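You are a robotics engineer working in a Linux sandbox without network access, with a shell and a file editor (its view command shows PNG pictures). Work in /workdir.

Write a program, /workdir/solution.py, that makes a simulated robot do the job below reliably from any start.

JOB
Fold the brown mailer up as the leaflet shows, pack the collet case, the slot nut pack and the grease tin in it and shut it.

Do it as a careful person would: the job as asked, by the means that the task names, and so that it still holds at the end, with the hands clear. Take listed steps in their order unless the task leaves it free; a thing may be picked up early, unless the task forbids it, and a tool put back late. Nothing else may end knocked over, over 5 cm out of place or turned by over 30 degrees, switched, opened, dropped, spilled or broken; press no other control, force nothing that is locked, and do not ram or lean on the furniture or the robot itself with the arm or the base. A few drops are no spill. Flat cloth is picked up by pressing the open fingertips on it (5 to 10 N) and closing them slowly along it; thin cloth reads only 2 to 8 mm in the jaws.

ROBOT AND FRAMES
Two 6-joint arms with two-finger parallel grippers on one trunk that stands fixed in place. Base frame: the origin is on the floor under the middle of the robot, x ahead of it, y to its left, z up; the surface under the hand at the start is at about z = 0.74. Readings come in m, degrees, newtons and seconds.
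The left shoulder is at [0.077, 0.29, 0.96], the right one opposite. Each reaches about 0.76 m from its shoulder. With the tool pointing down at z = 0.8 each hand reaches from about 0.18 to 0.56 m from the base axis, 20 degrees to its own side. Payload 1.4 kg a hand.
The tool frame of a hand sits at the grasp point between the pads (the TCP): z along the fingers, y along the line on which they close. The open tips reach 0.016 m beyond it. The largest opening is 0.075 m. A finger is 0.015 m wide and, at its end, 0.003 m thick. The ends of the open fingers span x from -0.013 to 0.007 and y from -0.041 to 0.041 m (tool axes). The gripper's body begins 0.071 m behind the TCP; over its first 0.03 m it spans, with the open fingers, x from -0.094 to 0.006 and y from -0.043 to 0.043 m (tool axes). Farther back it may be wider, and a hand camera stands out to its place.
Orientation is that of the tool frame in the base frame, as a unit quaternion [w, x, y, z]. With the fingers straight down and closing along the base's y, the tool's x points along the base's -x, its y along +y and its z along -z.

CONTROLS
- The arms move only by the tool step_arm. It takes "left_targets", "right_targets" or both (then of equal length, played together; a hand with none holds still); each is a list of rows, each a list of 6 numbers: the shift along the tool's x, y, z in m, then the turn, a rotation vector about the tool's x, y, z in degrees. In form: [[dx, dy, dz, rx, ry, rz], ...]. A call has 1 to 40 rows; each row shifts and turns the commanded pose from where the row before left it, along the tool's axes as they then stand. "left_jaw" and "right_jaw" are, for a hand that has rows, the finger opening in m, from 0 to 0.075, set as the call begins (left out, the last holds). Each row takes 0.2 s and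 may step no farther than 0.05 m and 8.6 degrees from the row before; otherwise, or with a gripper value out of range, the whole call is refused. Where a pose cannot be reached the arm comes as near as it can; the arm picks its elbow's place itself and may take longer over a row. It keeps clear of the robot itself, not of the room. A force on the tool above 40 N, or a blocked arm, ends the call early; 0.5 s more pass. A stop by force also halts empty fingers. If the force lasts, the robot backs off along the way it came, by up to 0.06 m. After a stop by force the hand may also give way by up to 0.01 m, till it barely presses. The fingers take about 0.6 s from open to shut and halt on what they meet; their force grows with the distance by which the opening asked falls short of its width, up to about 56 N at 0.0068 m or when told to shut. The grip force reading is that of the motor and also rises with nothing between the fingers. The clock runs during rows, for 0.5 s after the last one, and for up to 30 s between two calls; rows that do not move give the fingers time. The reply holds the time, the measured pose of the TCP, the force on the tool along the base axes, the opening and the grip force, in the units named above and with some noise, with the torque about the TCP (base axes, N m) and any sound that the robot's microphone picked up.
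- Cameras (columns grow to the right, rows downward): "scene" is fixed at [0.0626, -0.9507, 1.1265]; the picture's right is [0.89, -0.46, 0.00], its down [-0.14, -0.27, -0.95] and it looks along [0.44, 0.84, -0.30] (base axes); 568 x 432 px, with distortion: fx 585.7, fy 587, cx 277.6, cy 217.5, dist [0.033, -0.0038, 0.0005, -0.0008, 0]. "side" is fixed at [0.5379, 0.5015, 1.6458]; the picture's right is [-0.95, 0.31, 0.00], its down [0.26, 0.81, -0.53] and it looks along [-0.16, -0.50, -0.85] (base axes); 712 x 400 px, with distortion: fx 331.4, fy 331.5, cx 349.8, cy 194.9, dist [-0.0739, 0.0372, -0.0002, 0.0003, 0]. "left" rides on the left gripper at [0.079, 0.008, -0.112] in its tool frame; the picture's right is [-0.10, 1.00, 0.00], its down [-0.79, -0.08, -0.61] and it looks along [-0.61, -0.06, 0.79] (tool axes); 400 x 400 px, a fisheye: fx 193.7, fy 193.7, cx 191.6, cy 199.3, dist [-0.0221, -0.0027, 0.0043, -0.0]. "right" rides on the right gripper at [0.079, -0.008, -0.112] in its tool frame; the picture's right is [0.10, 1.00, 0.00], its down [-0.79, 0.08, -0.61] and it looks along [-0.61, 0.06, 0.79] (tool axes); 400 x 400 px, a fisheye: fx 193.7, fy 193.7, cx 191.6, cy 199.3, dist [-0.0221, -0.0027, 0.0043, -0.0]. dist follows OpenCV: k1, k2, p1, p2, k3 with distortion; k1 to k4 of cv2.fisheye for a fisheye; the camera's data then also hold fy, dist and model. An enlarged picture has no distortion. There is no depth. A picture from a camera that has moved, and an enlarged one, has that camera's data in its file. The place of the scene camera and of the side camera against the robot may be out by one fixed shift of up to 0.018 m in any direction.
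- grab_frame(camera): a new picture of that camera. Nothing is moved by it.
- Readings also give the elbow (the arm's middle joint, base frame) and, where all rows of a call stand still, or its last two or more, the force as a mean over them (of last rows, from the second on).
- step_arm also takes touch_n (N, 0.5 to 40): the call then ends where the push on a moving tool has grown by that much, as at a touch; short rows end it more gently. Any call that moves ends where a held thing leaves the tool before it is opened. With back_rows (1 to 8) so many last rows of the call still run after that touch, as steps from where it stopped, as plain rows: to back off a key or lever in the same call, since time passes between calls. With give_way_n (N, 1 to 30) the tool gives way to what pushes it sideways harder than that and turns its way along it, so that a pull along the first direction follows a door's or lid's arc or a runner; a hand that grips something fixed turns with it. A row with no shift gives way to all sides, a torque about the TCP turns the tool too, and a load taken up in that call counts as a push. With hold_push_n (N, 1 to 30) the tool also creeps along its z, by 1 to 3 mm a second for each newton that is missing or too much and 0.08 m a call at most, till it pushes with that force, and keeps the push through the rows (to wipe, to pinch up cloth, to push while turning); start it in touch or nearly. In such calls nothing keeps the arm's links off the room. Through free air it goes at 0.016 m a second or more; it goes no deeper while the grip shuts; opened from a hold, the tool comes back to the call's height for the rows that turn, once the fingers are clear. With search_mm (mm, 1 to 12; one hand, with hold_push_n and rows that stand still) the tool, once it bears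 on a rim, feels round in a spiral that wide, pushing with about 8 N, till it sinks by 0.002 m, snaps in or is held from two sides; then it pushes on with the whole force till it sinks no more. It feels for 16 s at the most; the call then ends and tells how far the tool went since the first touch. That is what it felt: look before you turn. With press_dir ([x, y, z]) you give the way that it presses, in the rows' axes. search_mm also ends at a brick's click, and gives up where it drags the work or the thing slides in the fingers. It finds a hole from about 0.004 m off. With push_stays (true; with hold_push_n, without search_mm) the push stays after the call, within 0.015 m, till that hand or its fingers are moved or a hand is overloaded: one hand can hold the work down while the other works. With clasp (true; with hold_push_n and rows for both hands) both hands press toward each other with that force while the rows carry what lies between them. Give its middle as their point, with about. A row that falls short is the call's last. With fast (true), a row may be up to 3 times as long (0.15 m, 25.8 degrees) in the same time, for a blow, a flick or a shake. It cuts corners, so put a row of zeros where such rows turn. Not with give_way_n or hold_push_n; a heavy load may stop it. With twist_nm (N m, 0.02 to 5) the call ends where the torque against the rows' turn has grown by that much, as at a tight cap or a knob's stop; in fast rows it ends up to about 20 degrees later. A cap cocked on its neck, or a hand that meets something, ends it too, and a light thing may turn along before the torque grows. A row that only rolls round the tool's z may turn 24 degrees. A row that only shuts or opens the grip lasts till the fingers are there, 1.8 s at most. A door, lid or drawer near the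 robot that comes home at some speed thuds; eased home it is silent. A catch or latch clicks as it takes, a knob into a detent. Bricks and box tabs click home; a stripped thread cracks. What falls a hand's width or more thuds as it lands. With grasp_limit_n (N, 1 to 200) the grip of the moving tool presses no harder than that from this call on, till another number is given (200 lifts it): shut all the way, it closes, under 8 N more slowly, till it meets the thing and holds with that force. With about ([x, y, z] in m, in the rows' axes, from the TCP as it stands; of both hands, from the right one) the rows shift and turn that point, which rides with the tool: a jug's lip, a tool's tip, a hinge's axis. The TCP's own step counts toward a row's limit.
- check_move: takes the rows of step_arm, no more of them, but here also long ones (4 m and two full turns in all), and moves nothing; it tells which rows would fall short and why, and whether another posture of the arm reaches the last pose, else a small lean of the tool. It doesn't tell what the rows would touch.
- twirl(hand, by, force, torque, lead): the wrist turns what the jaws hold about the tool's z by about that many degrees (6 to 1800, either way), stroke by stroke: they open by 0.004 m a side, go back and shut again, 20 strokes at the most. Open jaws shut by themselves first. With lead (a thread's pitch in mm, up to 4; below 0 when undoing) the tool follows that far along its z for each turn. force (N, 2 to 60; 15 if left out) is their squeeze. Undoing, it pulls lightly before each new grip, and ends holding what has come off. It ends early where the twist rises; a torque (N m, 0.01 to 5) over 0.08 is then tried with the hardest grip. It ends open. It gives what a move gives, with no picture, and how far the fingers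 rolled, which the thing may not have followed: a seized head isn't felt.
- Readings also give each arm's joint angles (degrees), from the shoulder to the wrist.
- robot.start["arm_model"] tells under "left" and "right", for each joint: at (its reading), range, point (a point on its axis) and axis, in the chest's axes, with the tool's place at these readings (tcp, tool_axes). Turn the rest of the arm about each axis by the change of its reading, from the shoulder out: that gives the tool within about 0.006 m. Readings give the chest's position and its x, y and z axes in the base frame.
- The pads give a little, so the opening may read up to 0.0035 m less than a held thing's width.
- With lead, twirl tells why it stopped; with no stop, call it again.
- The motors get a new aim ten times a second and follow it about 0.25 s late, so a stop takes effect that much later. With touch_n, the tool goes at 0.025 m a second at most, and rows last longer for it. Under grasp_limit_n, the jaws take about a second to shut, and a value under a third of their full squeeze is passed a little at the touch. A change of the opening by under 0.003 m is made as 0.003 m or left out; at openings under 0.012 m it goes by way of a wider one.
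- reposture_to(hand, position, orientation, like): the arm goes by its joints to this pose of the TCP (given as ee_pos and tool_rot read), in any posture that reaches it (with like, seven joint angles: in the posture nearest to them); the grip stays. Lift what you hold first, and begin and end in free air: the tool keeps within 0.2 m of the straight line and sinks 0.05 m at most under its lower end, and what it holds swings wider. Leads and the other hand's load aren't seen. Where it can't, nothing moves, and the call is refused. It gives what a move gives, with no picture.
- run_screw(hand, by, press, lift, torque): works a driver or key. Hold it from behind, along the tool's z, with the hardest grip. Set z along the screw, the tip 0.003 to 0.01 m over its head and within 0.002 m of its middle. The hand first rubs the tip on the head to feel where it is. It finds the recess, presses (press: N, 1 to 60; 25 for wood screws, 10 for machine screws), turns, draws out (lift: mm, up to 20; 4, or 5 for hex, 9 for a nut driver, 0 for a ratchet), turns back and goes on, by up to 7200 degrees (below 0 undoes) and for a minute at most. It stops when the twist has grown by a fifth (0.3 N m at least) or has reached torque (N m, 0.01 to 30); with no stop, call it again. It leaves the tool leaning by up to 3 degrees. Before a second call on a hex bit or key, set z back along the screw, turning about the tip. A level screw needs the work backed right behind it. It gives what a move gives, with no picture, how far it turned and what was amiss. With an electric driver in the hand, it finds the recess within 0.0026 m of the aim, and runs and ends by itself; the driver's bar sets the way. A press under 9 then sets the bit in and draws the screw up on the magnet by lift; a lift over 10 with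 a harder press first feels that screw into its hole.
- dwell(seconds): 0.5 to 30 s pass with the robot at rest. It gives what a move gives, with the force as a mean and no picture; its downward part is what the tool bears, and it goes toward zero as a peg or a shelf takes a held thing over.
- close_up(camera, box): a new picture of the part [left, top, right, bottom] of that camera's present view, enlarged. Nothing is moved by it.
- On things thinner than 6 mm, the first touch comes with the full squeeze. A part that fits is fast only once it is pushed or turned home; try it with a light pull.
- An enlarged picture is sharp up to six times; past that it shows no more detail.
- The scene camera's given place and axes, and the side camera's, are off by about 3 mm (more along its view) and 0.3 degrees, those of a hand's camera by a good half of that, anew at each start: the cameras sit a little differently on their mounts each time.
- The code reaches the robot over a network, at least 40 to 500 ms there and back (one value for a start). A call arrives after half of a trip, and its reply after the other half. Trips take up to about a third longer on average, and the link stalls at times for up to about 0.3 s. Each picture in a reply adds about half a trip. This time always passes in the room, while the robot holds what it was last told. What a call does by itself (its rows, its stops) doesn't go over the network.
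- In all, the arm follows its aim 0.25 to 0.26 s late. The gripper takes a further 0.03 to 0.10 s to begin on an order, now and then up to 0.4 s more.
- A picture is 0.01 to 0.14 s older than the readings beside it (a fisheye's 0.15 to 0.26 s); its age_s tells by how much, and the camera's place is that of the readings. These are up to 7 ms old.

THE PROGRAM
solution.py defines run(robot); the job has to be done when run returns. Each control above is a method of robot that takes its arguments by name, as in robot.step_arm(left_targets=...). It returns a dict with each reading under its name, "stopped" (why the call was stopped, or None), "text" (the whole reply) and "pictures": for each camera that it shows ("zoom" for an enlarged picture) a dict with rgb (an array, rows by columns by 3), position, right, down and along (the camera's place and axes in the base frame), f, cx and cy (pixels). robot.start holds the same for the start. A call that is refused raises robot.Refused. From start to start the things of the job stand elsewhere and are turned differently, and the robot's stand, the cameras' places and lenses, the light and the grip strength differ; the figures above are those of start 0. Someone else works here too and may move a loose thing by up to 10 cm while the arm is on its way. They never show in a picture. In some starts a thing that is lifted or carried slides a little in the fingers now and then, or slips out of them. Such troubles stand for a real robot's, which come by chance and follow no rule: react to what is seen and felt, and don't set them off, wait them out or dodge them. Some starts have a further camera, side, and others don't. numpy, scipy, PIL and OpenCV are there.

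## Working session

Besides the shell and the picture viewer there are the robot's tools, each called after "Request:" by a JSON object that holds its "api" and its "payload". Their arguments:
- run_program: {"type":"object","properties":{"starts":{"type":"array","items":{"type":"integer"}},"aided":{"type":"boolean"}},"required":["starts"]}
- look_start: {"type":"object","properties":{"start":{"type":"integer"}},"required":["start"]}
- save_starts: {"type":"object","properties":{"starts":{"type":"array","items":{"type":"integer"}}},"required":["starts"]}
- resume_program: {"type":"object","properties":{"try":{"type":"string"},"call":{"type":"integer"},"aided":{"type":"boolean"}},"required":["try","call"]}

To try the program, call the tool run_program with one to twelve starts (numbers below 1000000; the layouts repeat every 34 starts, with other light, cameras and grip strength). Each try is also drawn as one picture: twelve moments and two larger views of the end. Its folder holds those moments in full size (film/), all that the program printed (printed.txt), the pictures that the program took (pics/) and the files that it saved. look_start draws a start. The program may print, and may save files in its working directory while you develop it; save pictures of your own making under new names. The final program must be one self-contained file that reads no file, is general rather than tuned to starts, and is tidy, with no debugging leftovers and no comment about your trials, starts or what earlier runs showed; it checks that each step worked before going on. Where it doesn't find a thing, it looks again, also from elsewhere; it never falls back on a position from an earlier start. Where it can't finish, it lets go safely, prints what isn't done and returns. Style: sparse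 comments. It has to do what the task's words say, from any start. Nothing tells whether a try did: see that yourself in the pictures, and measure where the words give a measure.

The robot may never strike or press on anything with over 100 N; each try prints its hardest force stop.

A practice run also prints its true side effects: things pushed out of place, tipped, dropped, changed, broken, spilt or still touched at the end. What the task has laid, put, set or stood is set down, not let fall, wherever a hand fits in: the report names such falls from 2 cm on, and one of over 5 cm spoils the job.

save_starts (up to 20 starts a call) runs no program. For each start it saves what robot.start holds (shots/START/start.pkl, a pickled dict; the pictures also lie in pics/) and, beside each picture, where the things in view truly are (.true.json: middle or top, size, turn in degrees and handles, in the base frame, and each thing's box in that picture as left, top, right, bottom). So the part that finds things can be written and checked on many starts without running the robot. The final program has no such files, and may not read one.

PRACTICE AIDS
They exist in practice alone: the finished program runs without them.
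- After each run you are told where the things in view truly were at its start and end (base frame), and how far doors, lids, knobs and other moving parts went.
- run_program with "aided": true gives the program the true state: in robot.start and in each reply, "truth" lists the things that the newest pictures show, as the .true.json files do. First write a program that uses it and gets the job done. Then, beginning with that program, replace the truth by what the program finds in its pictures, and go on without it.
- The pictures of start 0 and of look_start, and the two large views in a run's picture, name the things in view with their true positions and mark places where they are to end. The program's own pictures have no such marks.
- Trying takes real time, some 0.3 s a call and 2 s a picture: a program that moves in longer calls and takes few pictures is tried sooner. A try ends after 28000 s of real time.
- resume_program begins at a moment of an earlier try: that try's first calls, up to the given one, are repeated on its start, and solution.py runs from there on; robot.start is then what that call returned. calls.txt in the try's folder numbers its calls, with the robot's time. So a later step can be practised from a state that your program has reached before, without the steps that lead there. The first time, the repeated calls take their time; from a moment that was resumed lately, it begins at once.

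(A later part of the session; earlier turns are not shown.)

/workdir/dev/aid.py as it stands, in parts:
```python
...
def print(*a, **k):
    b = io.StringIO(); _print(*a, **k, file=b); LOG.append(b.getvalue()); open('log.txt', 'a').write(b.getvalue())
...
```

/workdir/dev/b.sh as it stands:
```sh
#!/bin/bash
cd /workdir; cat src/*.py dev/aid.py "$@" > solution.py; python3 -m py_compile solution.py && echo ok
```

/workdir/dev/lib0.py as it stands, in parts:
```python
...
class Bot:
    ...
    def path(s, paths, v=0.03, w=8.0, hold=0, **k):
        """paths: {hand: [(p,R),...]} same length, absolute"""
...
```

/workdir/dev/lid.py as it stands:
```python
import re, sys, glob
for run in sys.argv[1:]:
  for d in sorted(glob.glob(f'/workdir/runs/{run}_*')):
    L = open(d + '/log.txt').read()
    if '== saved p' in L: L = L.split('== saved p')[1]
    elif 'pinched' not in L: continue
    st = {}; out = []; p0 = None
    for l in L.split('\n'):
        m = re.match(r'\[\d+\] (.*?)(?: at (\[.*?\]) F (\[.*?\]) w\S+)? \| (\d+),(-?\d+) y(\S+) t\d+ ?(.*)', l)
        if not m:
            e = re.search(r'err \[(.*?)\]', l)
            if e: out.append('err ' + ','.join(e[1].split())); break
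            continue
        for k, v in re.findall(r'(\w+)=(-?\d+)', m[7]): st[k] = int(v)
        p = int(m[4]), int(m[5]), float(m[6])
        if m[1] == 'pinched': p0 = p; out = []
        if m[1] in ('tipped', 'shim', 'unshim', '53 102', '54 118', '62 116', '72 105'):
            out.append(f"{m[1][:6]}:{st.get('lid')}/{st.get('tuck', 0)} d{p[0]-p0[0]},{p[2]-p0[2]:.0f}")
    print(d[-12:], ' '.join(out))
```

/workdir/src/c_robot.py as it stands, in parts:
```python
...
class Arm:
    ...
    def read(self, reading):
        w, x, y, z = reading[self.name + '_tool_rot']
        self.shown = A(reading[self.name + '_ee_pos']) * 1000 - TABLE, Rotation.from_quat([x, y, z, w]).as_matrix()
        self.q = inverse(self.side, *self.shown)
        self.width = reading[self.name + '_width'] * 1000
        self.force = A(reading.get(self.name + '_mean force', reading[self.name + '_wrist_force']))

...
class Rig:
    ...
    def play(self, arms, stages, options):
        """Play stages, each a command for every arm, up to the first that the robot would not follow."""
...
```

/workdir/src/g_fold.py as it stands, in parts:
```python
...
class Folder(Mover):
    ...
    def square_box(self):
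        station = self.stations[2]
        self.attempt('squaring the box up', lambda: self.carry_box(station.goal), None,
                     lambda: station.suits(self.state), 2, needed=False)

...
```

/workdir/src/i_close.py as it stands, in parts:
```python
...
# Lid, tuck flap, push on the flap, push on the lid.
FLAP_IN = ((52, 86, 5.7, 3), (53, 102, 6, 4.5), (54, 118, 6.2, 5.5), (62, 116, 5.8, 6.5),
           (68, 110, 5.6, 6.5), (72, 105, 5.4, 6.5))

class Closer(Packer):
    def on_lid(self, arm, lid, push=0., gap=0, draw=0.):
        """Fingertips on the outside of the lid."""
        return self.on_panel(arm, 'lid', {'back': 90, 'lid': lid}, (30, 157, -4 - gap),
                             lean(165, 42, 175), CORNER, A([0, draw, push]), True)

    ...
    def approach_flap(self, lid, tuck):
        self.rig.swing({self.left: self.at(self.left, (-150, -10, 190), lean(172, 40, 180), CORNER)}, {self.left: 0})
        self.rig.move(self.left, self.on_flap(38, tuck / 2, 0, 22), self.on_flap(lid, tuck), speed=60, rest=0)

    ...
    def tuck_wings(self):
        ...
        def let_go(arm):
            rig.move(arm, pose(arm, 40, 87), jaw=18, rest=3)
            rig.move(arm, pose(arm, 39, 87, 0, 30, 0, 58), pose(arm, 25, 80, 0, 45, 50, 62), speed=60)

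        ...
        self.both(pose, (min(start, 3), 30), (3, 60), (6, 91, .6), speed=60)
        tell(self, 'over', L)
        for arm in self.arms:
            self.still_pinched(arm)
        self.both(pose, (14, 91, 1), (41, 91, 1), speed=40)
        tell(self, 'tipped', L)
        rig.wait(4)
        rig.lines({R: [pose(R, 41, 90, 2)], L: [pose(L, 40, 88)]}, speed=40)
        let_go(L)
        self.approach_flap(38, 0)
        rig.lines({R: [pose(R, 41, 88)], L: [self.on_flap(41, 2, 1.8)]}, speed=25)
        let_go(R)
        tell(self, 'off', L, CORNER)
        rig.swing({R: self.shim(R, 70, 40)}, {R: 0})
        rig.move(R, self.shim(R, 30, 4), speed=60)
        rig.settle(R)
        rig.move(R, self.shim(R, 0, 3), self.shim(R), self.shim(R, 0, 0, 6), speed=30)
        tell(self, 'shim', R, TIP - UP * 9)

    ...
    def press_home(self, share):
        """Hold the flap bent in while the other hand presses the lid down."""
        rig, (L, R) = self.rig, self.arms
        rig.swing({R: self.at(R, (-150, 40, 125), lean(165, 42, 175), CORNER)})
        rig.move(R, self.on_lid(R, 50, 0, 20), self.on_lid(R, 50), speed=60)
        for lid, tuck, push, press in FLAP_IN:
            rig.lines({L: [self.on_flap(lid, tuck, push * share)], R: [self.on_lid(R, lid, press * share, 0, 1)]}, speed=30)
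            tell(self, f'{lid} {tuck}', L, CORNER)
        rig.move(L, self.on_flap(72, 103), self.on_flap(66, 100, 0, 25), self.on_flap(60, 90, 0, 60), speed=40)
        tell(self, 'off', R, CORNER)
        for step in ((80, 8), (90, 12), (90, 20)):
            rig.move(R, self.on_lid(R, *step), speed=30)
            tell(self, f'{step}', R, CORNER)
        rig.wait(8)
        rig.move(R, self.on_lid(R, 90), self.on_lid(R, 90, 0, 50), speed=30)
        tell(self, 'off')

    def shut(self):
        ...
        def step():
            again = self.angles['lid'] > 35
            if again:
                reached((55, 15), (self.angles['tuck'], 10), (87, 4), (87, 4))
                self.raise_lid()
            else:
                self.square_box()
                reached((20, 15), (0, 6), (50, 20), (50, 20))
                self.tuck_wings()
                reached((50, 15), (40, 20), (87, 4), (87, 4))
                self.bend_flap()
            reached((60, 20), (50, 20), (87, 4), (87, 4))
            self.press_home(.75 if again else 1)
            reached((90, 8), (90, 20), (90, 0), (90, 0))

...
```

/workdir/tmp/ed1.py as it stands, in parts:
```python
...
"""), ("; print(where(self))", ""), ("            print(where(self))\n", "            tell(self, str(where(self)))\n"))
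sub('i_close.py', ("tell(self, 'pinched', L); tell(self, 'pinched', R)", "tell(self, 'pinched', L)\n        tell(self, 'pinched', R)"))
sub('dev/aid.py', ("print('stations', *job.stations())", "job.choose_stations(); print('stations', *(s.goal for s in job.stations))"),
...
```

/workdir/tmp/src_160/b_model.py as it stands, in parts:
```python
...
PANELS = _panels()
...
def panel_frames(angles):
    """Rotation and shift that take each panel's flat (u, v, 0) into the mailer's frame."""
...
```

```bash
cd /workdir; cp -r src tmp/src_161; python3 - <<'E'
import sys; sys.path.insert(0,'dev'); from ed import *
sub('i_close.py',
 ('''FLAP_IN = ((52, 86, 5.7, 3), (53, 102, 6, 4.5), (54, 118, 6.2, 5.5), (62, 116, 5.8, 6.5),
           (68, 110, 5.6, 6.5), (72, 105, 5.4, 6.5))''',
  '''FLAP_IN = ((52, 86, 5.7, 5), (53, 102, 6, 7.5), (54, 118, 6.2, 9.5), (62, 116, 5.8, 11), (68, 110, 5.6, 11), (72, 105, 5.4, 11))'''),
 ('''"""Fingertips on the outside of the lid."""''', '''"""Fingertips on the outside of the lid, near its hinge, where they also keep the box from sliding."""'''),
 ('(30, 157, -4 - gap)', '(30, 135, -4 - gap)'),
 ('((80, 8), (90, 12), (90, 20))', '((80, 13), (90, 16), (90, 26))'),
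 ('''        let_go(L)
        self.approach_flap(38, 0)''', '''        let_go(L)
        # Tipping the lid draws the box back a little.
        self.centre = self.centre + self.axes[:, 1] * 2.5
        self.approach_flap(38, 0)'''),
 ('''            again = self.angles['lid'] > 35
            if again:''', '''            again = self.angles['lid'] > 35
            self.square_box()
            if again:'''),
 ('''            else:
                self.square_box()
''', '''            else:
'''))
E
cat > dev/x6.py <<'E'
BIAS = {'160_start378': 0, '160_start381': -4, '160_start382': 4}
def run(robot):
    global _print
    p = _print; _print = lambda *a, **k: p(*a, **k) if 'file' in k else None
    play(robot, 'z', RUN, 'p')
E
grep -h "== saved p" runs/160_*/log.txt; ls -d runs/160_*
```

```text
== saved p at call 736 t=1029
== saved p at call 921 t=1140
== saved p at call 861 t=1015
== saved p at call 719 t=958
== saved p at call 696 t=1062
== saved p at call 821 t=986
== saved p at call 906 t=1127
== saved p at call 753 t=877
== saved p at call 864 t=924
== saved p at call 894 t=1044
== saved p at call 941 t=999
== saved p at call 833 t=1056
runs/160_start375
runs/160_start376
runs/160_start378
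runs/160_start379
runs/160_start380
runs/160_start381
runs/160_start382
runs/160_start387
runs/160_start396
runs/160_start399
runs/160_start402
runs/160_start405
```

```bash
cd /workdir; cat > dev/x6.py <<'E'
def variant(options):
    import os
    n = len(os.listdir('/workdir/tmp/count')); open(f'/workdir/tmp/count/{n}_{time.time()}', 'w').close()
    return options[n % len(options)]
def run(robot):
    global _print
    p = _print; _print = lambda *a, **k: p(*a, **k) if 'file' in k else None
    bias = variant([-4, 4, 0]); print('bias', bias)
    _bend = Closer.bend_flap
    def bend(self):
        self.centre = self.centre + self.axes[:, 1] * bias; _bend(self)
    Closer.bend_flap = bend
    play(robot, 'z', '160_start378', 'p')
E
mkdir -p tmp/count; rm -f tmp/count/*; dev/b.sh dev/x6.py
```

```text
ok
```

Request:
{"api": "resume_program", "payload": {"try": "160_start378", "call": 861, "aided": true}}

```text
start 378: the program ran to its end; ended at 1228 s after 152 calls; force stops 0; side effects: none; picture: runs/162_start378/film.png
truly, at the start (base frame, m): brown mailer middle [0.405, 0.03, 0.741], turned 28.0 degrees; collet case middle [0.373, -0.226, 0.75], turned 2.0 degrees; brown mailer inside top [0.403, 0.033, 0.743], turned 28.0 degrees; slot nut pack middle [0.225, -0.219, 0.751], turned 157.0 degrees; grease tin middle [0.267, 0.38, 0.749], turned -174.0 degrees; brown mailer back wall middle [0.367, 0.101, 0.741], turned to -0.0 degrees (shut 90.0, open 0.0); brown mailer lid middle [0.33, 0.17, 0.741], turned to -0.0 degrees (shut 90.0, open 0.0); brown mailer left front ear middle [0.342, -0.093, 0.741], turned to -0.0 degrees (shut 90.0, open 0.0); brown mailer left lid wing middle [0.24, 0.124, 0.741], turned to 0.0 degrees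 (shut 90.0, open 0.0); brown mailer left back ear middle [0.267, 0.046, 0.741], turned to 0.0 degrees (shut 90.0, open 0.0); brown mailer left wall top middle [0.272, -0.041, 0.741], turned to 0.0 degrees (shut 90.0, open 0.0); brown mailer left inner wall middle [0.246, -0.054, 0.741], turned to 0.0 degrees (shut 90.0, open 0.0); brown mailer left outer wall middle [0.299, -0.027, 0.741], turned to -0.0 degrees (shut 90.0, open 0.0); brown mailer tuck flap middle [0.294, 0.237, 0.741], turned to -0.0 degrees (shut 90.0, open 0.0); brown mailer right lid wing middle [0.419, 0.219, 0.741], turned to 0.0 degrees (shut 90.0, open 0.0); brown mailer right back ear middle [0.468, 0.153, 0.741], turned to 0.0 degrees (shut 90.0, open 0.0)
truly, at the end (base frame, m): brown mailer middle [0.411, 0.045, 0.741], turned -91.0 degrees; collet case middle [0.405, -0.005, 0.753], turned -3.0 degrees; brown mailer left wall top middle [0.413, 0.135, 0.794], turned to 93.6 degrees (shut 90.0, open 0.0); leaflet middle [0.505, -0.482, 0.873], turned -90.0 degrees; brown mailer left outer wall middle [0.413, 0.139, 0.768], turned to 89.5 degrees (shut 90.0, open 0.0); brown mailer left lid wing middle [0.413, 0.128, 0.773], turned to 88.7 degrees (shut 90.0, open 0.0); brown mailer left inner wall middle [0.413, 0.132, 0.768], turned to 85.7 degrees (shut 90.0, open 0.0); brown mailer lid middle [0.411, 0.045, 0.792], turned to 91.1 degrees (shut 90.0, open 0.0); brown mailer front wall middle [0.357, 0.046, 0.768], turned to 89.1 degrees (shut 90.0, open 0.0); brown mailer tuck flap middle [0.36, 0.046, 0.767], turned to 88.4 degrees (shut 90.0, open 0.0); brown mailer right wall top middle [0.409, -0.045, 0.794], turned to 93.5 degrees (shut 90.0, open 0.0); brown mailer right outer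 wall middle [0.409, -0.048, 0.768], turned to 89.5 degrees (shut 90.0, open 0.0); brown mailer right inner wall middle [0.409, -0.041, 0.768], turned to 85.8 degrees (shut 90.0, open 0.0); brown mailer right lid wing middle [0.409, -0.037, 0.773], turned to 88.7 degrees (shut 90.0, open 0.0); brown mailer back wall middle [0.464, 0.044, 0.768], turned to 91.4 degrees (shut 90.0, open 0.0); door lever middle [0.556, 0.661, 1.021], turned to -0.0 degrees (shut 0.0, open 40.0)
truly, parts that move: brown mailer back wall turns from 90 (shut) to 0 (open) degrees: -0 at the start, -0 to 91.5 on the way, 91.4 at the end; brown mailer lid turns from 90 (shut) to 0 (open) degrees: -0 at the start, -0 to 91.1 on the way, 91.1 at the end; brown mailer left front ear turns from 90 (shut) to 0 (open) degrees: -0 at the start, -0 to 89.5 on the way, 89.5 at the end; brown mailer left lid wing turns from 90 (shut) to 0 (open) degrees: 0 at the start, 0 to 92.1 on the way, 88.7 at the end; brown mailer left back ear turns from 90 (shut) to 0 (open) degrees: 0 at the start, 0 to 89.5 on the way, 89.5 at the end; brown mailer left wall top turns from 90 (shut) to 0 (open) degrees: 0 at the start, 0 to 93.7 on the way, 93.6 at the end; brown mailer left inner wall turns from 90 (shut) to 0 (open) degrees: 0 at the start, 0 to 85.7 on the way, 85.7 at the end; brown mailer left outer wall turns from 90 (shut) to 0 (open) degrees: -0 at the start, -0 to 89.5 on the way, 89.5 at the end
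```

```bash
cd /workdir; cut -c1-200 runs/162_start378/log.txt; python3 dev/lid.py 162
```

```text
bias -4
[871] seen [390.1  48.9 -89.4] err [-13.9   4.9   0.6] back=90/85 lid=0/7 wingL=3/6 topL=94/79 innerL=86/100 outerR=90/86 topR=94/78 innerR=86/100
[879] pinched at [-108   54  127] F [ 1  0 -1] w1.9 | 406,44 y-90.5 t0 back=90 beL=90 wingL=6 outerL=90 topL=94 innerL=86 wingR=3 outerR=90 topR=94 innerR=86
[879] pinched at [-108   54  126] F [ 1  1 -1] w2.1 | 406,44 y-90.5 t0 
[881] over at [-80  32 126] F [1 1 0] w1.9 | 409,44 y-91.2 t0 wingL=91 wingR=89
[883] tipped at [-80  -5  97] F [ 0  0 -2] w1.9 | 410,44 y-91.2 t0 front=89 back=91 lid=34 feL=90 wingL=92 feR=90
[900] off at [-33 -30 162] F [ 1 -2 -2] w0.0 | 410,45 y-90.6 t0 lid=36 tuck=5 wingL=85 wingR=85
[908] shim at [-85 -39  56] F [ 2  0 -8] w0.0 | 410,45 y-90.9 t1 
[922] unshim at [-39 -54  92] F [-1  2 -3] w0.0 | 410,46 y-90.5 t0 lid=54 tuck=70 wingL=88 wingR=88
[928] 52 86 at [-40 -55  86] F [-1  3 -3] w0.0 | 410,46 y-90.6 t0 lid=58 tuck=68
[930] 53 102 at [-39 -50  77] F [ 1  6 -2] w0.0 | 410,46 y-90.6 t0 lid=60 tuck=81
[932] 54 118 at [-38 -38  77] F [ 2  7 -2] w0.0 | 410,45 y-90.6 t0 lid=63 tuck=99
[934] 62 116 at [-36 -38  72] F [ 1  8 -4] w0.0 | 410,45 y-90.6 t0 
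[936] 68 110 at [-33 -40  65] F [ 1  5 -3] w0.0 | 410,45 y-90.6 t0 
[938] 72 105 at [-33 -43  57] F [ 0  5 -2] w0.0 | 410,45 y-90.6 t0 front=91 tuck=101
[940] off at [25 20 61] F [-1 -5 -6] w0.0 | 410,45 y-90.6 t0 lid=75 tuck=57
[942] (80, 13) at [24 20 53] F [  0  -3 -10] w0.0 | 410,45 y-90.6 t0 lid=85 tuck=51
[944] (90, 16) at [24 22 52] F [  0  -1 -17] w0.0 | 410,45 y-90.6 t0 tuck=48
[946] (90, 26) at [21 19 47] F [  0  -1 -26] w0.0 | 410,45 y-90.6 t0 tuck=43
[949] off | 410,45 y-90.6 t0 lid=68 tuck=45
[953] seen [397.3  50.4 -90. ] err [-12.7   5.4   0.6] topL=94/79 innerL=86/100 topR=93/78 innerR=86/100
[961] raised at [-31 -68  83] F [-1 -1  3] w0.0 | 410,45 y-90.6 t0 lid=50 tuck=44
[963] off at [-132  -64   69] F [ 0  0 -1] w0.0 | 410,45 y-90.6 t0 tuck=45
[969] bent at [-40 -31  80] F [ 1  6 -1] w0.0 | 410,45 y-90.9 t0 back=89 lid=56 tuck=123
[972] bent at [-38 -52  96] F [-1 -1  0] w0.0 | 411,45 y-91.2 t0 lid=55 tuck=77
[980] 52 86 at [-40 -53  88] F [ 0  1 -1] w0.0 | 411,45 y-91.2 t0 back=90 lid=58 tuck=80
[982] 53 102 at [-40 -45  81] F [ 1  4 -2] w0.0 | 411,45 y-91.2 t0 lid=60 tuck=100
[984] 54 118 at [-40 -38  77] F [ 2  7 -1] w0.0 | 411,45 y-91.2 t0 lid=64 tuck=118
[986] 62 116 at [-39 -41  64] F [1 3 0] w0.0 | 411,45 y-91.2 t0 lid=72
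[988] 68 110 at [-39 -43  57] F [0 3 0] w0.0 | 411,45 y-91.2 t0 lid=75 tuck=113
[990] 72 105 at [-39 -45  53] F [ 1  3 -2] w0.0 | 411,45 y-91.2 t0 lid=77 tuck=110
[992] off at [27 19 59] F [-1 -3 -4] w0.0 | 411,45 y-91.2 t0 front=89 tuck=99
[994] (80, 13) at [26 18 52] F [ -2  -3 -10] w0.0 | 411,45 y-91.2 t0 back=91 lid=87 tuck=92
[996] (90, 16) at [25 20 48] F [  0   0 -14] w0.0 | 411,45 y-91.2 t0 lid=91 tuck=88 wingL=89 wingR=89
[998] (90, 26) at [23 17 44] F [  0   1 -25] w0.0 | 411,45 y-91.2 t0 
[1001] off | 411,45 y-91.2 t0 
[1005] seen [398.2  50.6 -90.4] err [-12.8   5.6   0.9] lid=91/84 topL=94/79 innerL=86/100 topR=94/78
== saved z at call 1005 t=1221
162_start378 err -13.9,4.9,0.6
```

Request:
{"api": "resume_program", "payload": {"try": "160_start378", "call": 861, "aided": true}}

```text
start 378: the program ran to its end; ended at 1142 s after 104 calls; force stops 0; side effects: none; picture: runs/163_start378/film.png
truly, at the start (base frame, m): brown mailer middle [0.405, 0.03, 0.741], turned 28.0 degrees; collet case middle [0.373, -0.226, 0.75], turned 2.0 degrees; brown mailer inside top [0.403, 0.033, 0.743], turned 28.0 degrees; slot nut pack middle [0.225, -0.219, 0.751], turned 157.0 degrees; grease tin middle [0.267, 0.38, 0.749], turned -174.0 degrees; brown mailer back wall middle [0.367, 0.101, 0.741], turned to -0.0 degrees (shut 90.0, open 0.0); brown mailer lid middle [0.33, 0.17, 0.741], turned to -0.0 degrees (shut 90.0, open 0.0); brown mailer left front ear middle [0.342, -0.093, 0.741], turned to -0.0 degrees (shut 90.0, open 0.0); brown mailer left lid wing middle [0.24, 0.124, 0.741], turned to 0.0 degrees (shut 90.0, open 0.0); brown mailer left back ear middle [0.267, 0.046, 0.741], turned to 0.0 degrees (shut 90.0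, open 0.0); brown mailer left wall top middle [0.272, -0.041, 0.741], turned to 0.0 degrees (shut 90.0, open 0.0); brown mailer left inner wall middle [0.246, -0.054, 0.741], turned to 0.0 degrees (shut 90.0, open 0.0); brown mailer left outer wall middle [0.299, -0.027, 0.741], turned to -0.0 degrees (shut 90.0, open 0.0); brown mailer tuck flap middle [0.294, 0.237, 0.741], turned to -0.0 degrees (shut 90.0, open 0.0); brown mailer right lid wing middle [0.419, 0.219, 0.741], turned to 0.0 degrees (shut 90.0, open 0.0); brown mailer right back ear middle [0.468, 0.153, 0.741], turned to 0.0 degrees (shut 90.0, open 0.0)
truly, at the end (base frame, m): brown mailer middle [0.412, 0.047, 0.741], turned -89.0 degrees; collet case middle [0.407, -0.004, 0.753], turned 0.0 degrees; brown mailer left wall top middle [0.41, 0.137, 0.794], turned to 93.6 degrees (shut 90.0, open 0.0); leaflet middle [0.505, -0.482, 0.873], turned -90.0 degrees; brown mailer left outer wall middle [0.41, 0.14, 0.768], turned to 89.5 degrees (shut 90.0, open 0.0); brown mailer left lid wing middle [0.41, 0.129, 0.773], turned to 88.7 degrees (shut 90.0, open 0.0); brown mailer left inner wall middle [0.41, 0.133, 0.768], turned to 85.6 degrees (shut 90.0, open 0.0); brown mailer lid middle [0.412, 0.047, 0.792], turned to 91.1 degrees (shut 90.0, open 0.0); brown mailer front wall middle [0.357, 0.045, 0.768], turned to 89.1 degrees (shut 90.0, open 0.0); brown mailer right wall top middle [0.414, -0.044, 0.794], turned to 93.4 degrees (shut 90.0, open 0.0); brown mailer right outer wall middle [0.414, -0.047, 0.768], turned to 89.5 degrees (shut 90.0, open 0.0); brown mailer back wall middle [0.465, 0.048, 0.768], turned to 91.4 degrees (shut 90.0, open 0.0); brown mailer right inner wall middle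 [0.414, -0.04, 0.768], turned to 85.9 degrees (shut 90.0, open 0.0); brown mailer right lid wing middle [0.414, -0.036, 0.773], turned to 88.7 degrees (shut 90.0, open 0.0); door lever middle [0.556, 0.661, 1.021], turned to -0.0 degrees (shut 0.0, open 40.0)
truly, parts that move: brown mailer back wall turns from 90 (shut) to 0 (open) degrees: -0 at the start, -0 to 91.5 on the way, 91.4 at the end; brown mailer lid turns from 90 (shut) to 0 (open) degrees: -0 at the start, -0 to 91.1 on the way, 91.1 at the end; brown mailer left front ear turns from 90 (shut) to 0 (open) degrees: -0 at the start, -0 to 89.5 on the way, 89.5 at the end; brown mailer left lid wing turns from 90 (shut) to 0 (open) degrees: 0 at the start, 0 to 90.7 on the way, 88.7 at the end; brown mailer left back ear turns from 90 (shut) to 0 (open) degrees: 0 at the start, 0 to 89.5 on the way, 89.5 at the end; brown mailer left wall top turns from 90 (shut) to 0 (open) degrees: 0 at the start, 0 to 93.7 on the way, 93.6 at the end; brown mailer left inner wall turns from 90 (shut) to 0 (open) degrees: 0 at the start, 0 to 85.6 on the way, 85.6 at the end; brown mailer left outer wall turns from 90 (shut) to 0 (open) degrees: -0 at the start, -0 to 89.5 on the way, 89.5 at the end
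```

```bash
cd /workdir; cut -c1-200 runs/163_start378/log.txt | tail -18; python3 - <<'E'
import sys
exec(''.join(open(f'/workdir/src/{f}').read() for f in ('a_geom.py','b_model.py')))
print(PANELS['lid'], PANELS['tuck'], PANELS['back'], PANELS['front'])
for lid,tuck in ((50,85),(53,102),(54,118),(58,68),(60,81),(63,99),(63,101),(62,116),(68,110),(72,105),(56,109),(60,112),(64,118),(68,108)):
    R,s=panel_frames({'back':90,'lid':lid,'tuck':tuck})['tuck']
    print(lid,tuck,'tip',(R@[0,257,-1.5]+s).round(1)[1:], 'inner', (R@[0,257,1.5]+s).round(1)[1:],'finger',(R@[0,246,-2.5]+s).round(1)[1:])
R,s=panel_frames({'front':89})['front']; print((R@[0,-107,1.5]+s),(R@[0,-107,-1.5]+s))
E
```

```text
[881] over at [-80  29 124] F [1 0 1] w2.1 | 407,44 y-90.0 t0 wingL=91 wingR=90
[883] tipped at [-81  -7  94] F [ 1 -2 -1] w2.1 | 409,45 y-90.0 t0 front=89 back=92 lid=34 feL=90 feR=90
[900] off at [-34 -31 162] F [ 0 -2  0] w0.0 | 409,46 y-89.4 t0 lid=36 tuck=6 wingL=85 wingR=85
[912] shim at [-86 -41  56] F [ 3  2 -8] w0.0 | 409,46 y-89.4 t1 
[926] unshim at [-39 -57  88] F [-1  2 -3] w0.0 | 411,46 y-88.5 t0 lid=55 tuck=77 wingL=88 wingR=88
[932] 52 86 at [-40 -56  85] F [ 0  3 -2] w0.0 | 412,47 y-88.8 t0 lid=56 tuck=78
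[934] 53 102 at [-40 -48  78] F [ 0  6 -1] w0.0 | 412,47 y-88.8 t0 tuck=96
[936] 54 118 at [-39 -36  79] F [ 2  6 -1] w0.0 | 412,47 y-88.8 t0 lid=58 tuck=118
[938] 62 116 at [-40 -34  73] F [ 0  5 -1] w0.0 | 412,47 y-88.8 t0 lid=61 tuck=126
[940] 68 110 at [-39 -37  63] F [ 0  3 -1] w0.0 | 412,47 y-88.8 t0 lid=67 tuck=122
[942] 72 105 at [-39 -38  58] F [0 1 0] w0.0 | 412,47 y-88.8 t0 lid=69 tuck=120
[944] off at [27 23 61] F [ 0 -4 -7] w0.0 | 412,47 y-88.8 t0 tuck=103
[946] (80, 13) at [26 23 52] F [-3 -4 -8] w0.0 | 412,47 y-88.8 t0 lid=87 tuck=93
[948] (90, 16) at [26 24 49] F [  0  -2 -15] w0.0 | 412,47 y-88.8 t0 lid=91 tuck=88
[950] (90, 26) at [22 21 44] F [  0   0 -24] w0.0 | 412,47 y-88.8 t0 
[953] off | 412,47 y-88.8 t0 
[957] seen [398.4  51.6 -88.1] err [-13.6   4.6   0.7] lid=91/84 topL=94/78 innerL=86/100 topR=93/78 innerR=86/100
== saved z at call 957 t=1135
('back', (0, 107.1), (0, 1), [(82, 107.1), (82, 211.7), (-82, 211.7), (-82, 107.1)]) ('lid', (0, 211.7), (0, 1), [(77.3, 211.7), (77.3, 240), (74, 248), (68, 254.5), (56, 257.3), (-56, 257.3), (-68, 254.5), (-74, 248), (-77.3, 240), (-77.3, 211.7)]) ('base', (0, 54), (0, 1), [(90, 54), (90, 107.1), (-90, 107.1), (-90, 54)]) ('base', (0, -54), (0, -1), [(90, -106.6), (90, -54), (-90, -54), (-90, -106.6)])
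50 85 tip [-59.2  90.9] inner [-57.1  88.7] finger [-52.1  99.3]
53 102 tip [-50.   77.1] inner [-47.3  75.9] finger [-46.3  87.5]
54 118 tip [-38.4  71.4] inner [-35.4  71. ] finger [-37.9  82.5]
58 68 tip [-72.2  84.6] inner [-70.5  82.2] finger [-63.9  91.9]
60 81 tip [-66.3  72.6] inner [-63.9  70.8] finger [-60.1  81.8]
63 99 tip [-54.6  59.5] inner [-51.8  58.5] finger [-52.2  70.2]
63 101 tip [-53.1  59. ] inner [-50.2  58.1] finger [-51.1  69.8]
62 116 tip [-41.4  58.5] inner [-38.4  58.4] finger [-42.1  69.5]
68 110 tip [-46.1  48.6] inner [-43.1  48.5] finger [-46.7  59.6]
72 105 tip [-49.3  41.8] inner [-46.4  41.6] finger [-49.8  52.8]
56 109 tip [-45.9  69.7] inner [-43.   68.9] finger [-44.   80.6]
60 112 tip [-44.4  62.2] inner [-41.4  61.8] finger [-43.8  73.3]
64 118 tip [-39.9  55.1] inner [-36.9  55.2] finger [-41.3  66.1]
68 108 tip [-47.6  48.7] inner [-44.6  48.5] finger [-47.9  59.7]
[  0.         -53.425206    54.51810645] [  0.         -56.42474908  54.46574923]
```

```bash
cd /workdir; python3 - <<'E'
import sys; sys.path.insert(0,'dev'); from ed import *
sub('i_close.py',
 ('((52, 86, 5.7, 5), (53, 102, 6, 7.5), (54, 118, 6.2, 9.5), (62, 116, 5.8, 11), (68, 110, 5.6, 11), (72, 105, 5.4, 11))',
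  '((51, 88, 5.7, 3), (52, 106, 6, 5), (53, 122, 6.3, 9), (61, 120, 5.8, 11), (68, 112, 5.6, 11), (72, 105, 5.4, 11))'),
 ('self.axes[:, 1] * 2.5', 'self.axes[:, 1] * 4.5'))
E
sed -i 's/variant(\[-4, 4, 0\])/variant([-6, 4, 0])/' dev/x6.py; rm tmp/count/*; dev/b.sh dev/x6.py
```

```text
ok
```

Request:
{"api": "resume_program", "payload": {"try": "160_start378", "call": 861, "aided": true}}

```text
start 378: the program ran to its end; ended at 1143 s after 108 calls; force stops 0; side effects: none; picture: runs/164_start378/film.png
truly, at the start (base frame, m): brown mailer middle [0.405, 0.03, 0.741], turned 28.0 degrees; collet case middle [0.373, -0.226, 0.75], turned 2.0 degrees; brown mailer inside top [0.403, 0.033, 0.743], turned 28.0 degrees; slot nut pack middle [0.225, -0.219, 0.751], turned 157.0 degrees; grease tin middle [0.267, 0.38, 0.749], turned -174.0 degrees; brown mailer back wall middle [0.367, 0.101, 0.741], turned to -0.0 degrees (shut 90.0, open 0.0); brown mailer lid middle [0.33, 0.17, 0.741], turned to -0.0 degrees (shut 90.0, open 0.0); brown mailer left front ear middle [0.342, -0.093, 0.741], turned to -0.0 degrees (shut 90.0, open 0.0); brown mailer left lid wing middle [0.24, 0.124, 0.741], turned to 0.0 degrees (shut 90.0, open 0.0); brown mailer left back ear middle [0.267, 0.046, 0.741], turned to 0.0 degrees (shut 90.0, open 0.0); brown mailer left wall top middle [0.272, -0.041, 0.741], turned to 0.0 degrees (shut 90.0, open 0.0); brown mailer left inner wall middle [0.246, -0.054, 0.741], turned to 0.0 degrees (shut 90.0, open 0.0); brown mailer left outer wall middle [0.299, -0.027, 0.741], turned to -0.0 degrees (shut 90.0, open 0.0); brown mailer tuck flap middle [0.294, 0.237, 0.741], turned to -0.0 degrees (shut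 90.0, open 0.0); brown mailer right lid wing middle [0.419, 0.219, 0.741], turned to 0.0 degrees (shut 90.0, open 0.0); brown mailer right back ear middle [0.468, 0.153, 0.741], turned to 0.0 degrees (shut 90.0, open 0.0)
truly, at the end (base frame, m): brown mailer middle [0.412, 0.044, 0.741], turned -89.0 degrees; collet case middle [0.408, -0.006, 0.753], turned -1.0 degrees; brown mailer left wall top middle [0.411, 0.135, 0.794], turned to 93.6 degrees (shut 90.0, open 0.0); leaflet middle [0.505, -0.482, 0.873], turned -90.0 degrees; brown mailer left outer wall middle [0.411, 0.138, 0.768], turned to 89.5 degrees (shut 90.0, open 0.0); brown mailer left lid wing middle [0.411, 0.127, 0.773], turned to 88.7 degrees (shut 90.0, open 0.0); brown mailer left inner wall middle [0.411, 0.131, 0.768], turned to 85.6 degrees (shut 90.0, open 0.0); brown mailer lid middle [0.412, 0.044, 0.792], turned to 91.2 degrees (shut 90.0, open 0.0); brown mailer front wall middle [0.358, 0.044, 0.768], turned to 89.1 degrees (shut 90.0, open 0.0); brown mailer right wall top middle [0.413, -0.046, 0.794], turned to 93.4 degrees (shut 90.0, open 0.0); brown mailer right outer wall middle [0.413, -0.049, 0.768], turned to 89.5 degrees (shut 90.0, open 0.0); brown mailer right inner wall middle [0.413, -0.042, 0.768], turned to 85.8 degrees (shut 90.0, open 0.0); brown mailer right lid wing middle [0.413, -0.038, 0.773], turned to 88.7 degrees (shut 90.0, open 0.0); brown mailer back wall middle [0.465, 0.045, 0.768], turned to 91.3 degrees (shut 90.0, open 0.0); door lever middle [0.556, 0.661, 1.021], turned to -0.0 degrees (shut 0.0, open 40.0)
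truly, parts that move: brown mailer back wall turns from 90 (shut) to 0 (open) degrees: -0 at the start, -0 to 91.5 on the way, 91.3 at the end; brown mailer lid turns from 90 (shut) to 0 (open) degrees: -0 at the start, -0 to 91.2 on the way, 91.2 at the end; brown mailer left front ear turns from 90 (shut) to 0 (open) degrees: -0 at the start, -0 to 89.5 on the way, 89.5 at the end; brown mailer left lid wing turns from 90 (shut) to 0 (open) degrees: 0 at the start, 0 to 90.2 on the way, 88.7 at the end; brown mailer left back ear turns from 90 (shut) to 0 (open) degrees: 0 at the start, 0 to 89.5 on the way, 89.5 at the end; brown mailer left wall top turns from 90 (shut) to 0 (open) degrees: 0 at the start, 0 to 93.7 on the way, 93.6 at the end; brown mailer left inner wall turns from 90 (shut) to 0 (open) degrees: 0 at the start, 0 to 85.6 on the way, 85.6 at the end; brown mailer left outer wall turns from 90 (shut) to 0 (open) degrees: -0 at the start, -0 to 89.5 on the way, 89.5 at the end
```

Request:
{"api": "resume_program", "payload": {"try": "160_start378", "call": 861, "aided": true}}

```text
start 378: the program ran to its end; ended at 1140 s after 102 calls; force stops 0; side effects: none; picture: runs/165_start378/film.png
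truly, at the start (base frame, m): brown mailer middle [0.405, 0.03, 0.741], turned 28.0 degrees; collet case middle [0.373, -0.226, 0.75], turned 2.0 degrees; brown mailer inside top [0.403, 0.033, 0.743], turned 28.0 degrees; slot nut pack middle [0.225, -0.219, 0.751], turned 157.0 degrees; grease tin middle [0.267, 0.38, 0.749], turned -174.0 degrees; brown mailer back wall middle [0.367, 0.101, 0.741], turned to -0.0 degrees (shut 90.0, open 0.0); brown mailer lid middle [0.33, 0.17, 0.741], turned to -0.0 degrees (shut 90.0, open 0.0); brown mailer left front ear middle [0.342, -0.093, 0.741], turned to -0.0 degrees (shut 90.0, open 0.0); brown mailer left lid wing middle [0.24, 0.124, 0.741], turned to 0.0 degrees (shut 90.0, open 0.0); brown mailer left back ear middle [0.267, 0.046, 0.741], turned to 0.0 degrees (shut 90.0, open 0.0); brown mailer left wall top middle [0.272, -0.041, 0.741], turned to 0.0 degrees (shut 90.0, open 0.0); brown mailer left inner wall middle [0.246, -0.054, 0.741], turned to 0.0 degrees (shut 90.0, open 0.0); brown mailer left outer wall middle [0.299, -0.027, 0.741], turned to -0.0 degrees (shut 90.0, open 0.0); brown mailer tuck flap middle [0.294, 0.237, 0.741], turned to -0.0 degrees (shut 90.0, open 0.0); brown mailer right lid wing middle [0.419, 0.219, 0.741], turned to 0.0 degrees (shut 90.0, open 0.0); brown mailer right back ear middle [0.468, 0.153, 0.741], turned to 0.0 degrees (shut 90.0, open 0.0)
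truly, at the end (base frame, m): brown mailer middle [0.413, 0.045, 0.741], turned -91.0 degrees; collet case middle [0.406, -0.006, 0.753], turned -2.0 degrees; brown mailer left wall top middle [0.414, 0.135, 0.794], turned to 93.6 degrees (shut 90.0, open 0.0); leaflet middle [0.505, -0.482, 0.873], turned -90.0 degrees; brown mailer left outer wall middle [0.414, 0.138, 0.768], turned to 89.5 degrees (shut 90.0, open 0.0); brown mailer left lid wing middle [0.414, 0.127, 0.773], turned to 88.7 degrees (shut 90.0, open 0.0); brown mailer left inner wall middle [0.414, 0.131, 0.768], turned to 85.6 degrees (shut 90.0, open 0.0); brown mailer lid middle [0.414, 0.045, 0.792], turned to 91.1 degrees (shut 90.0, open 0.0); brown mailer front wall middle [0.359, 0.045, 0.768], turned to 89.1 degrees (shut 90.0, open 0.0); brown mailer tuck flap middle [0.362, 0.045, 0.767], turned to 88.4 degrees (shut 90.0, open 0.0); brown mailer right wall top middle [0.413, -0.045, 0.794], turned to 93.4 degrees (shut 90.0, open 0.0); brown mailer right outer wall middle [0.412, -0.049, 0.768], turned to 89.5 degrees (shut 90.0, open 0.0); brown mailer right inner wall middle [0.413, -0.041, 0.768], turned to 85.8 degrees (shut 90.0, open 0.0); brown mailer right lid wing middle [0.413, -0.037, 0.773], turned to 88.7 degrees (shut 90.0, open 0.0); brown mailer back wall middle [0.467, 0.044, 0.768], turned to 91.4 degrees (shut 90.0, open 0.0); door lever middle [0.556, 0.661, 1.021], turned to -0.0 degrees (shut 0.0, open 40.0)
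truly, parts that move: brown mailer back wall turns from 90 (shut) to 0 (open) degrees: -0 at the start, -0 to 91.5 on the way, 91.4 at the end; brown mailer lid turns from 90 (shut) to 0 (open) degrees: -0 at the start, -0 to 91.1 on the way, 91.1 at the end; brown mailer left front ear turns from 90 (shut) to 0 (open) degrees: -0 at the start, -0 to 89.5 on the way, 89.5 at the end; brown mailer left lid wing turns from 90 (shut) to 0 (open) degrees: 0 at the start, 0 to 91 on the way, 88.7 at the end; brown mailer left back ear turns from 90 (shut) to 0 (open) degrees: 0 at the start, 0 to 89.5 on the way, 89.5 at the end; brown mailer left wall top turns from 90 (shut) to 0 (open) degrees: 0 at the start, 0 to 93.7 on the way, 93.6 at the end; brown mailer left inner wall turns from 90 (shut) to 0 (open) degrees: 0 at the start, 0 to 85.6 on the way, 85.6 at the end; brown mailer left outer wall turns from 90 (shut) to 0 (open) degrees: -0 at the start, -0 to 89.5 on the way, 89.5 at the end
```

```bash
cd /workdir; for r in 164 165; do head -1 runs/${r}_start378/log.txt; grep -A14 unshim runs/${r}_start378/log.txt | cut -c1-150; done
```

```text
bias -6
[930] unshim at [-40 -54  92] F [ 0  1 -3] w0.0 | 412,44 y-89.4 t0 lid=54 tuck=70 wingL=88 wingR=88
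[936] 51 88 at [-39 -55  87] F [-1  3 -2] w0.0 | 412,44 y-89.4 t0 lid=57
[938] 52 106 at [-40 -46  80] F [ 0  6 -2] w0.0 | 412,44 y-89.4 t0 tuck=89
[940] 53 122 at [-39 -34  80] F [0 7 0] w0.0 | 412,44 y-89.4 t0 lid=60 tuck=110
[942] 61 120 at [-40 -33  72] F [1 4 0] w0.0 | 412,44 y-89.4 t0 lid=65 tuck=117
[944] 68 112 at [-39 -37  63] F [1 4 0] w0.0 | 412,44 y-89.4 t0 lid=70 tuck=112
[946] 72 105 at [-38 -41  57] F [0 2 0] w0.0 | 412,44 y-89.4 t0 lid=74 tuck=105
[948] off at [27 25 60] F [-1 -6 -7] w0.0 | 412,44 y-89.4 t0 tuck=101
[950] (80, 13) at [26 25 52] F [-2 -3 -7] w0.0 | 412,44 y-89.4 t0 lid=87 tuck=92
[952] (90, 16) at [26 26 48] F [  1   0 -15] w0.0 | 412,44 y-89.4 t0 lid=91 tuck=88 wingL=89
[954] (90, 26) at [23 23 44] F [  0   0 -25] w0.0 | 412,44 y-89.4 t0 
[957] off | 412,44 y-89.4 t0 
[961] seen [399.3  48.9 -88.6] err [-12.7   4.9   0.8] lid=91/84 topL=94/79 innerL=86/100 topR=93/78 innerR=86/100
== saved z at call 961 t=1136
bias 4
[924] unshim at [-40 -56  91] F [-1  2 -3] w0.0 | 413,45 y-90.5 t0 lid=54 tuck=77 wingL=88 wingR=88
[930] 51 88 at [-39 -56  85] F [-1  4 -3] w0.0 | 413,45 y-90.6 t0 lid=56 tuck=80
[932] 52 106 at [-39 -45  81] F [ 2  6 -2] w0.0 | 413,45 y-90.6 t0 tuck=101
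[934] 53 122 at [-38 -32  82] F [2 7 0] w0.0 | 413,45 y-90.6 t0 tuck=126
[936] 61 120 at [-38 -30  76] F [ 0  3 -1] w0.0 | 413,45 y-90.6 t0 lid=60 tuck=134
[938] 68 112 at [-37 -32  69] F [ 1  2 -1] w0.0 | 413,45 y-90.6 t0 lid=63 tuck=131
[940] 72 105 at [-37 -37  61] F [ 1  2 -1] w0.0 | 413,45 y-90.6 t0 lid=66 tuck=124
[942] off at [27 23 62] F [ 0 -4 -7] w0.0 | 413,45 y-90.6 t0 lid=68 tuck=103
[944] (80, 13) at [26 22 54] F [-1 -3 -7] w0.0 | 413,45 y-90.6 t0 lid=82 tuck=97
[946] (90, 16) at [24 24 48] F [  0   2 -16] w0.0 | 413,45 y-90.6 t0 lid=91 tuck=89 wingL=89
[948] (90, 26) at [23 20 44] F [  2   1 -24] w0.0 | 413,45 y-90.6 t0 
[951] off | 413,45 y-90.6 t0 
[955] seen [400.6  50.1 -89.6] err [-12.4   5.1   1. ] lid=91/83 topL=94/79 innerL=86/100 topR=93/78 innerR=86/100
== saved z at call 955 t=1133
```

```bash
cd /workdir; python3 - <<'E'
import sys; sys.path.insert(0,'dev'); from ed import *
sub('i_close.py', ('(72, 105, 5.4, 11))', '(72, 105, 5.4, 13))'))
E
cat dev/x4.py; dev/b.sh dev/x4.py
```

```text
def run(robot): play(robot)
ok
```

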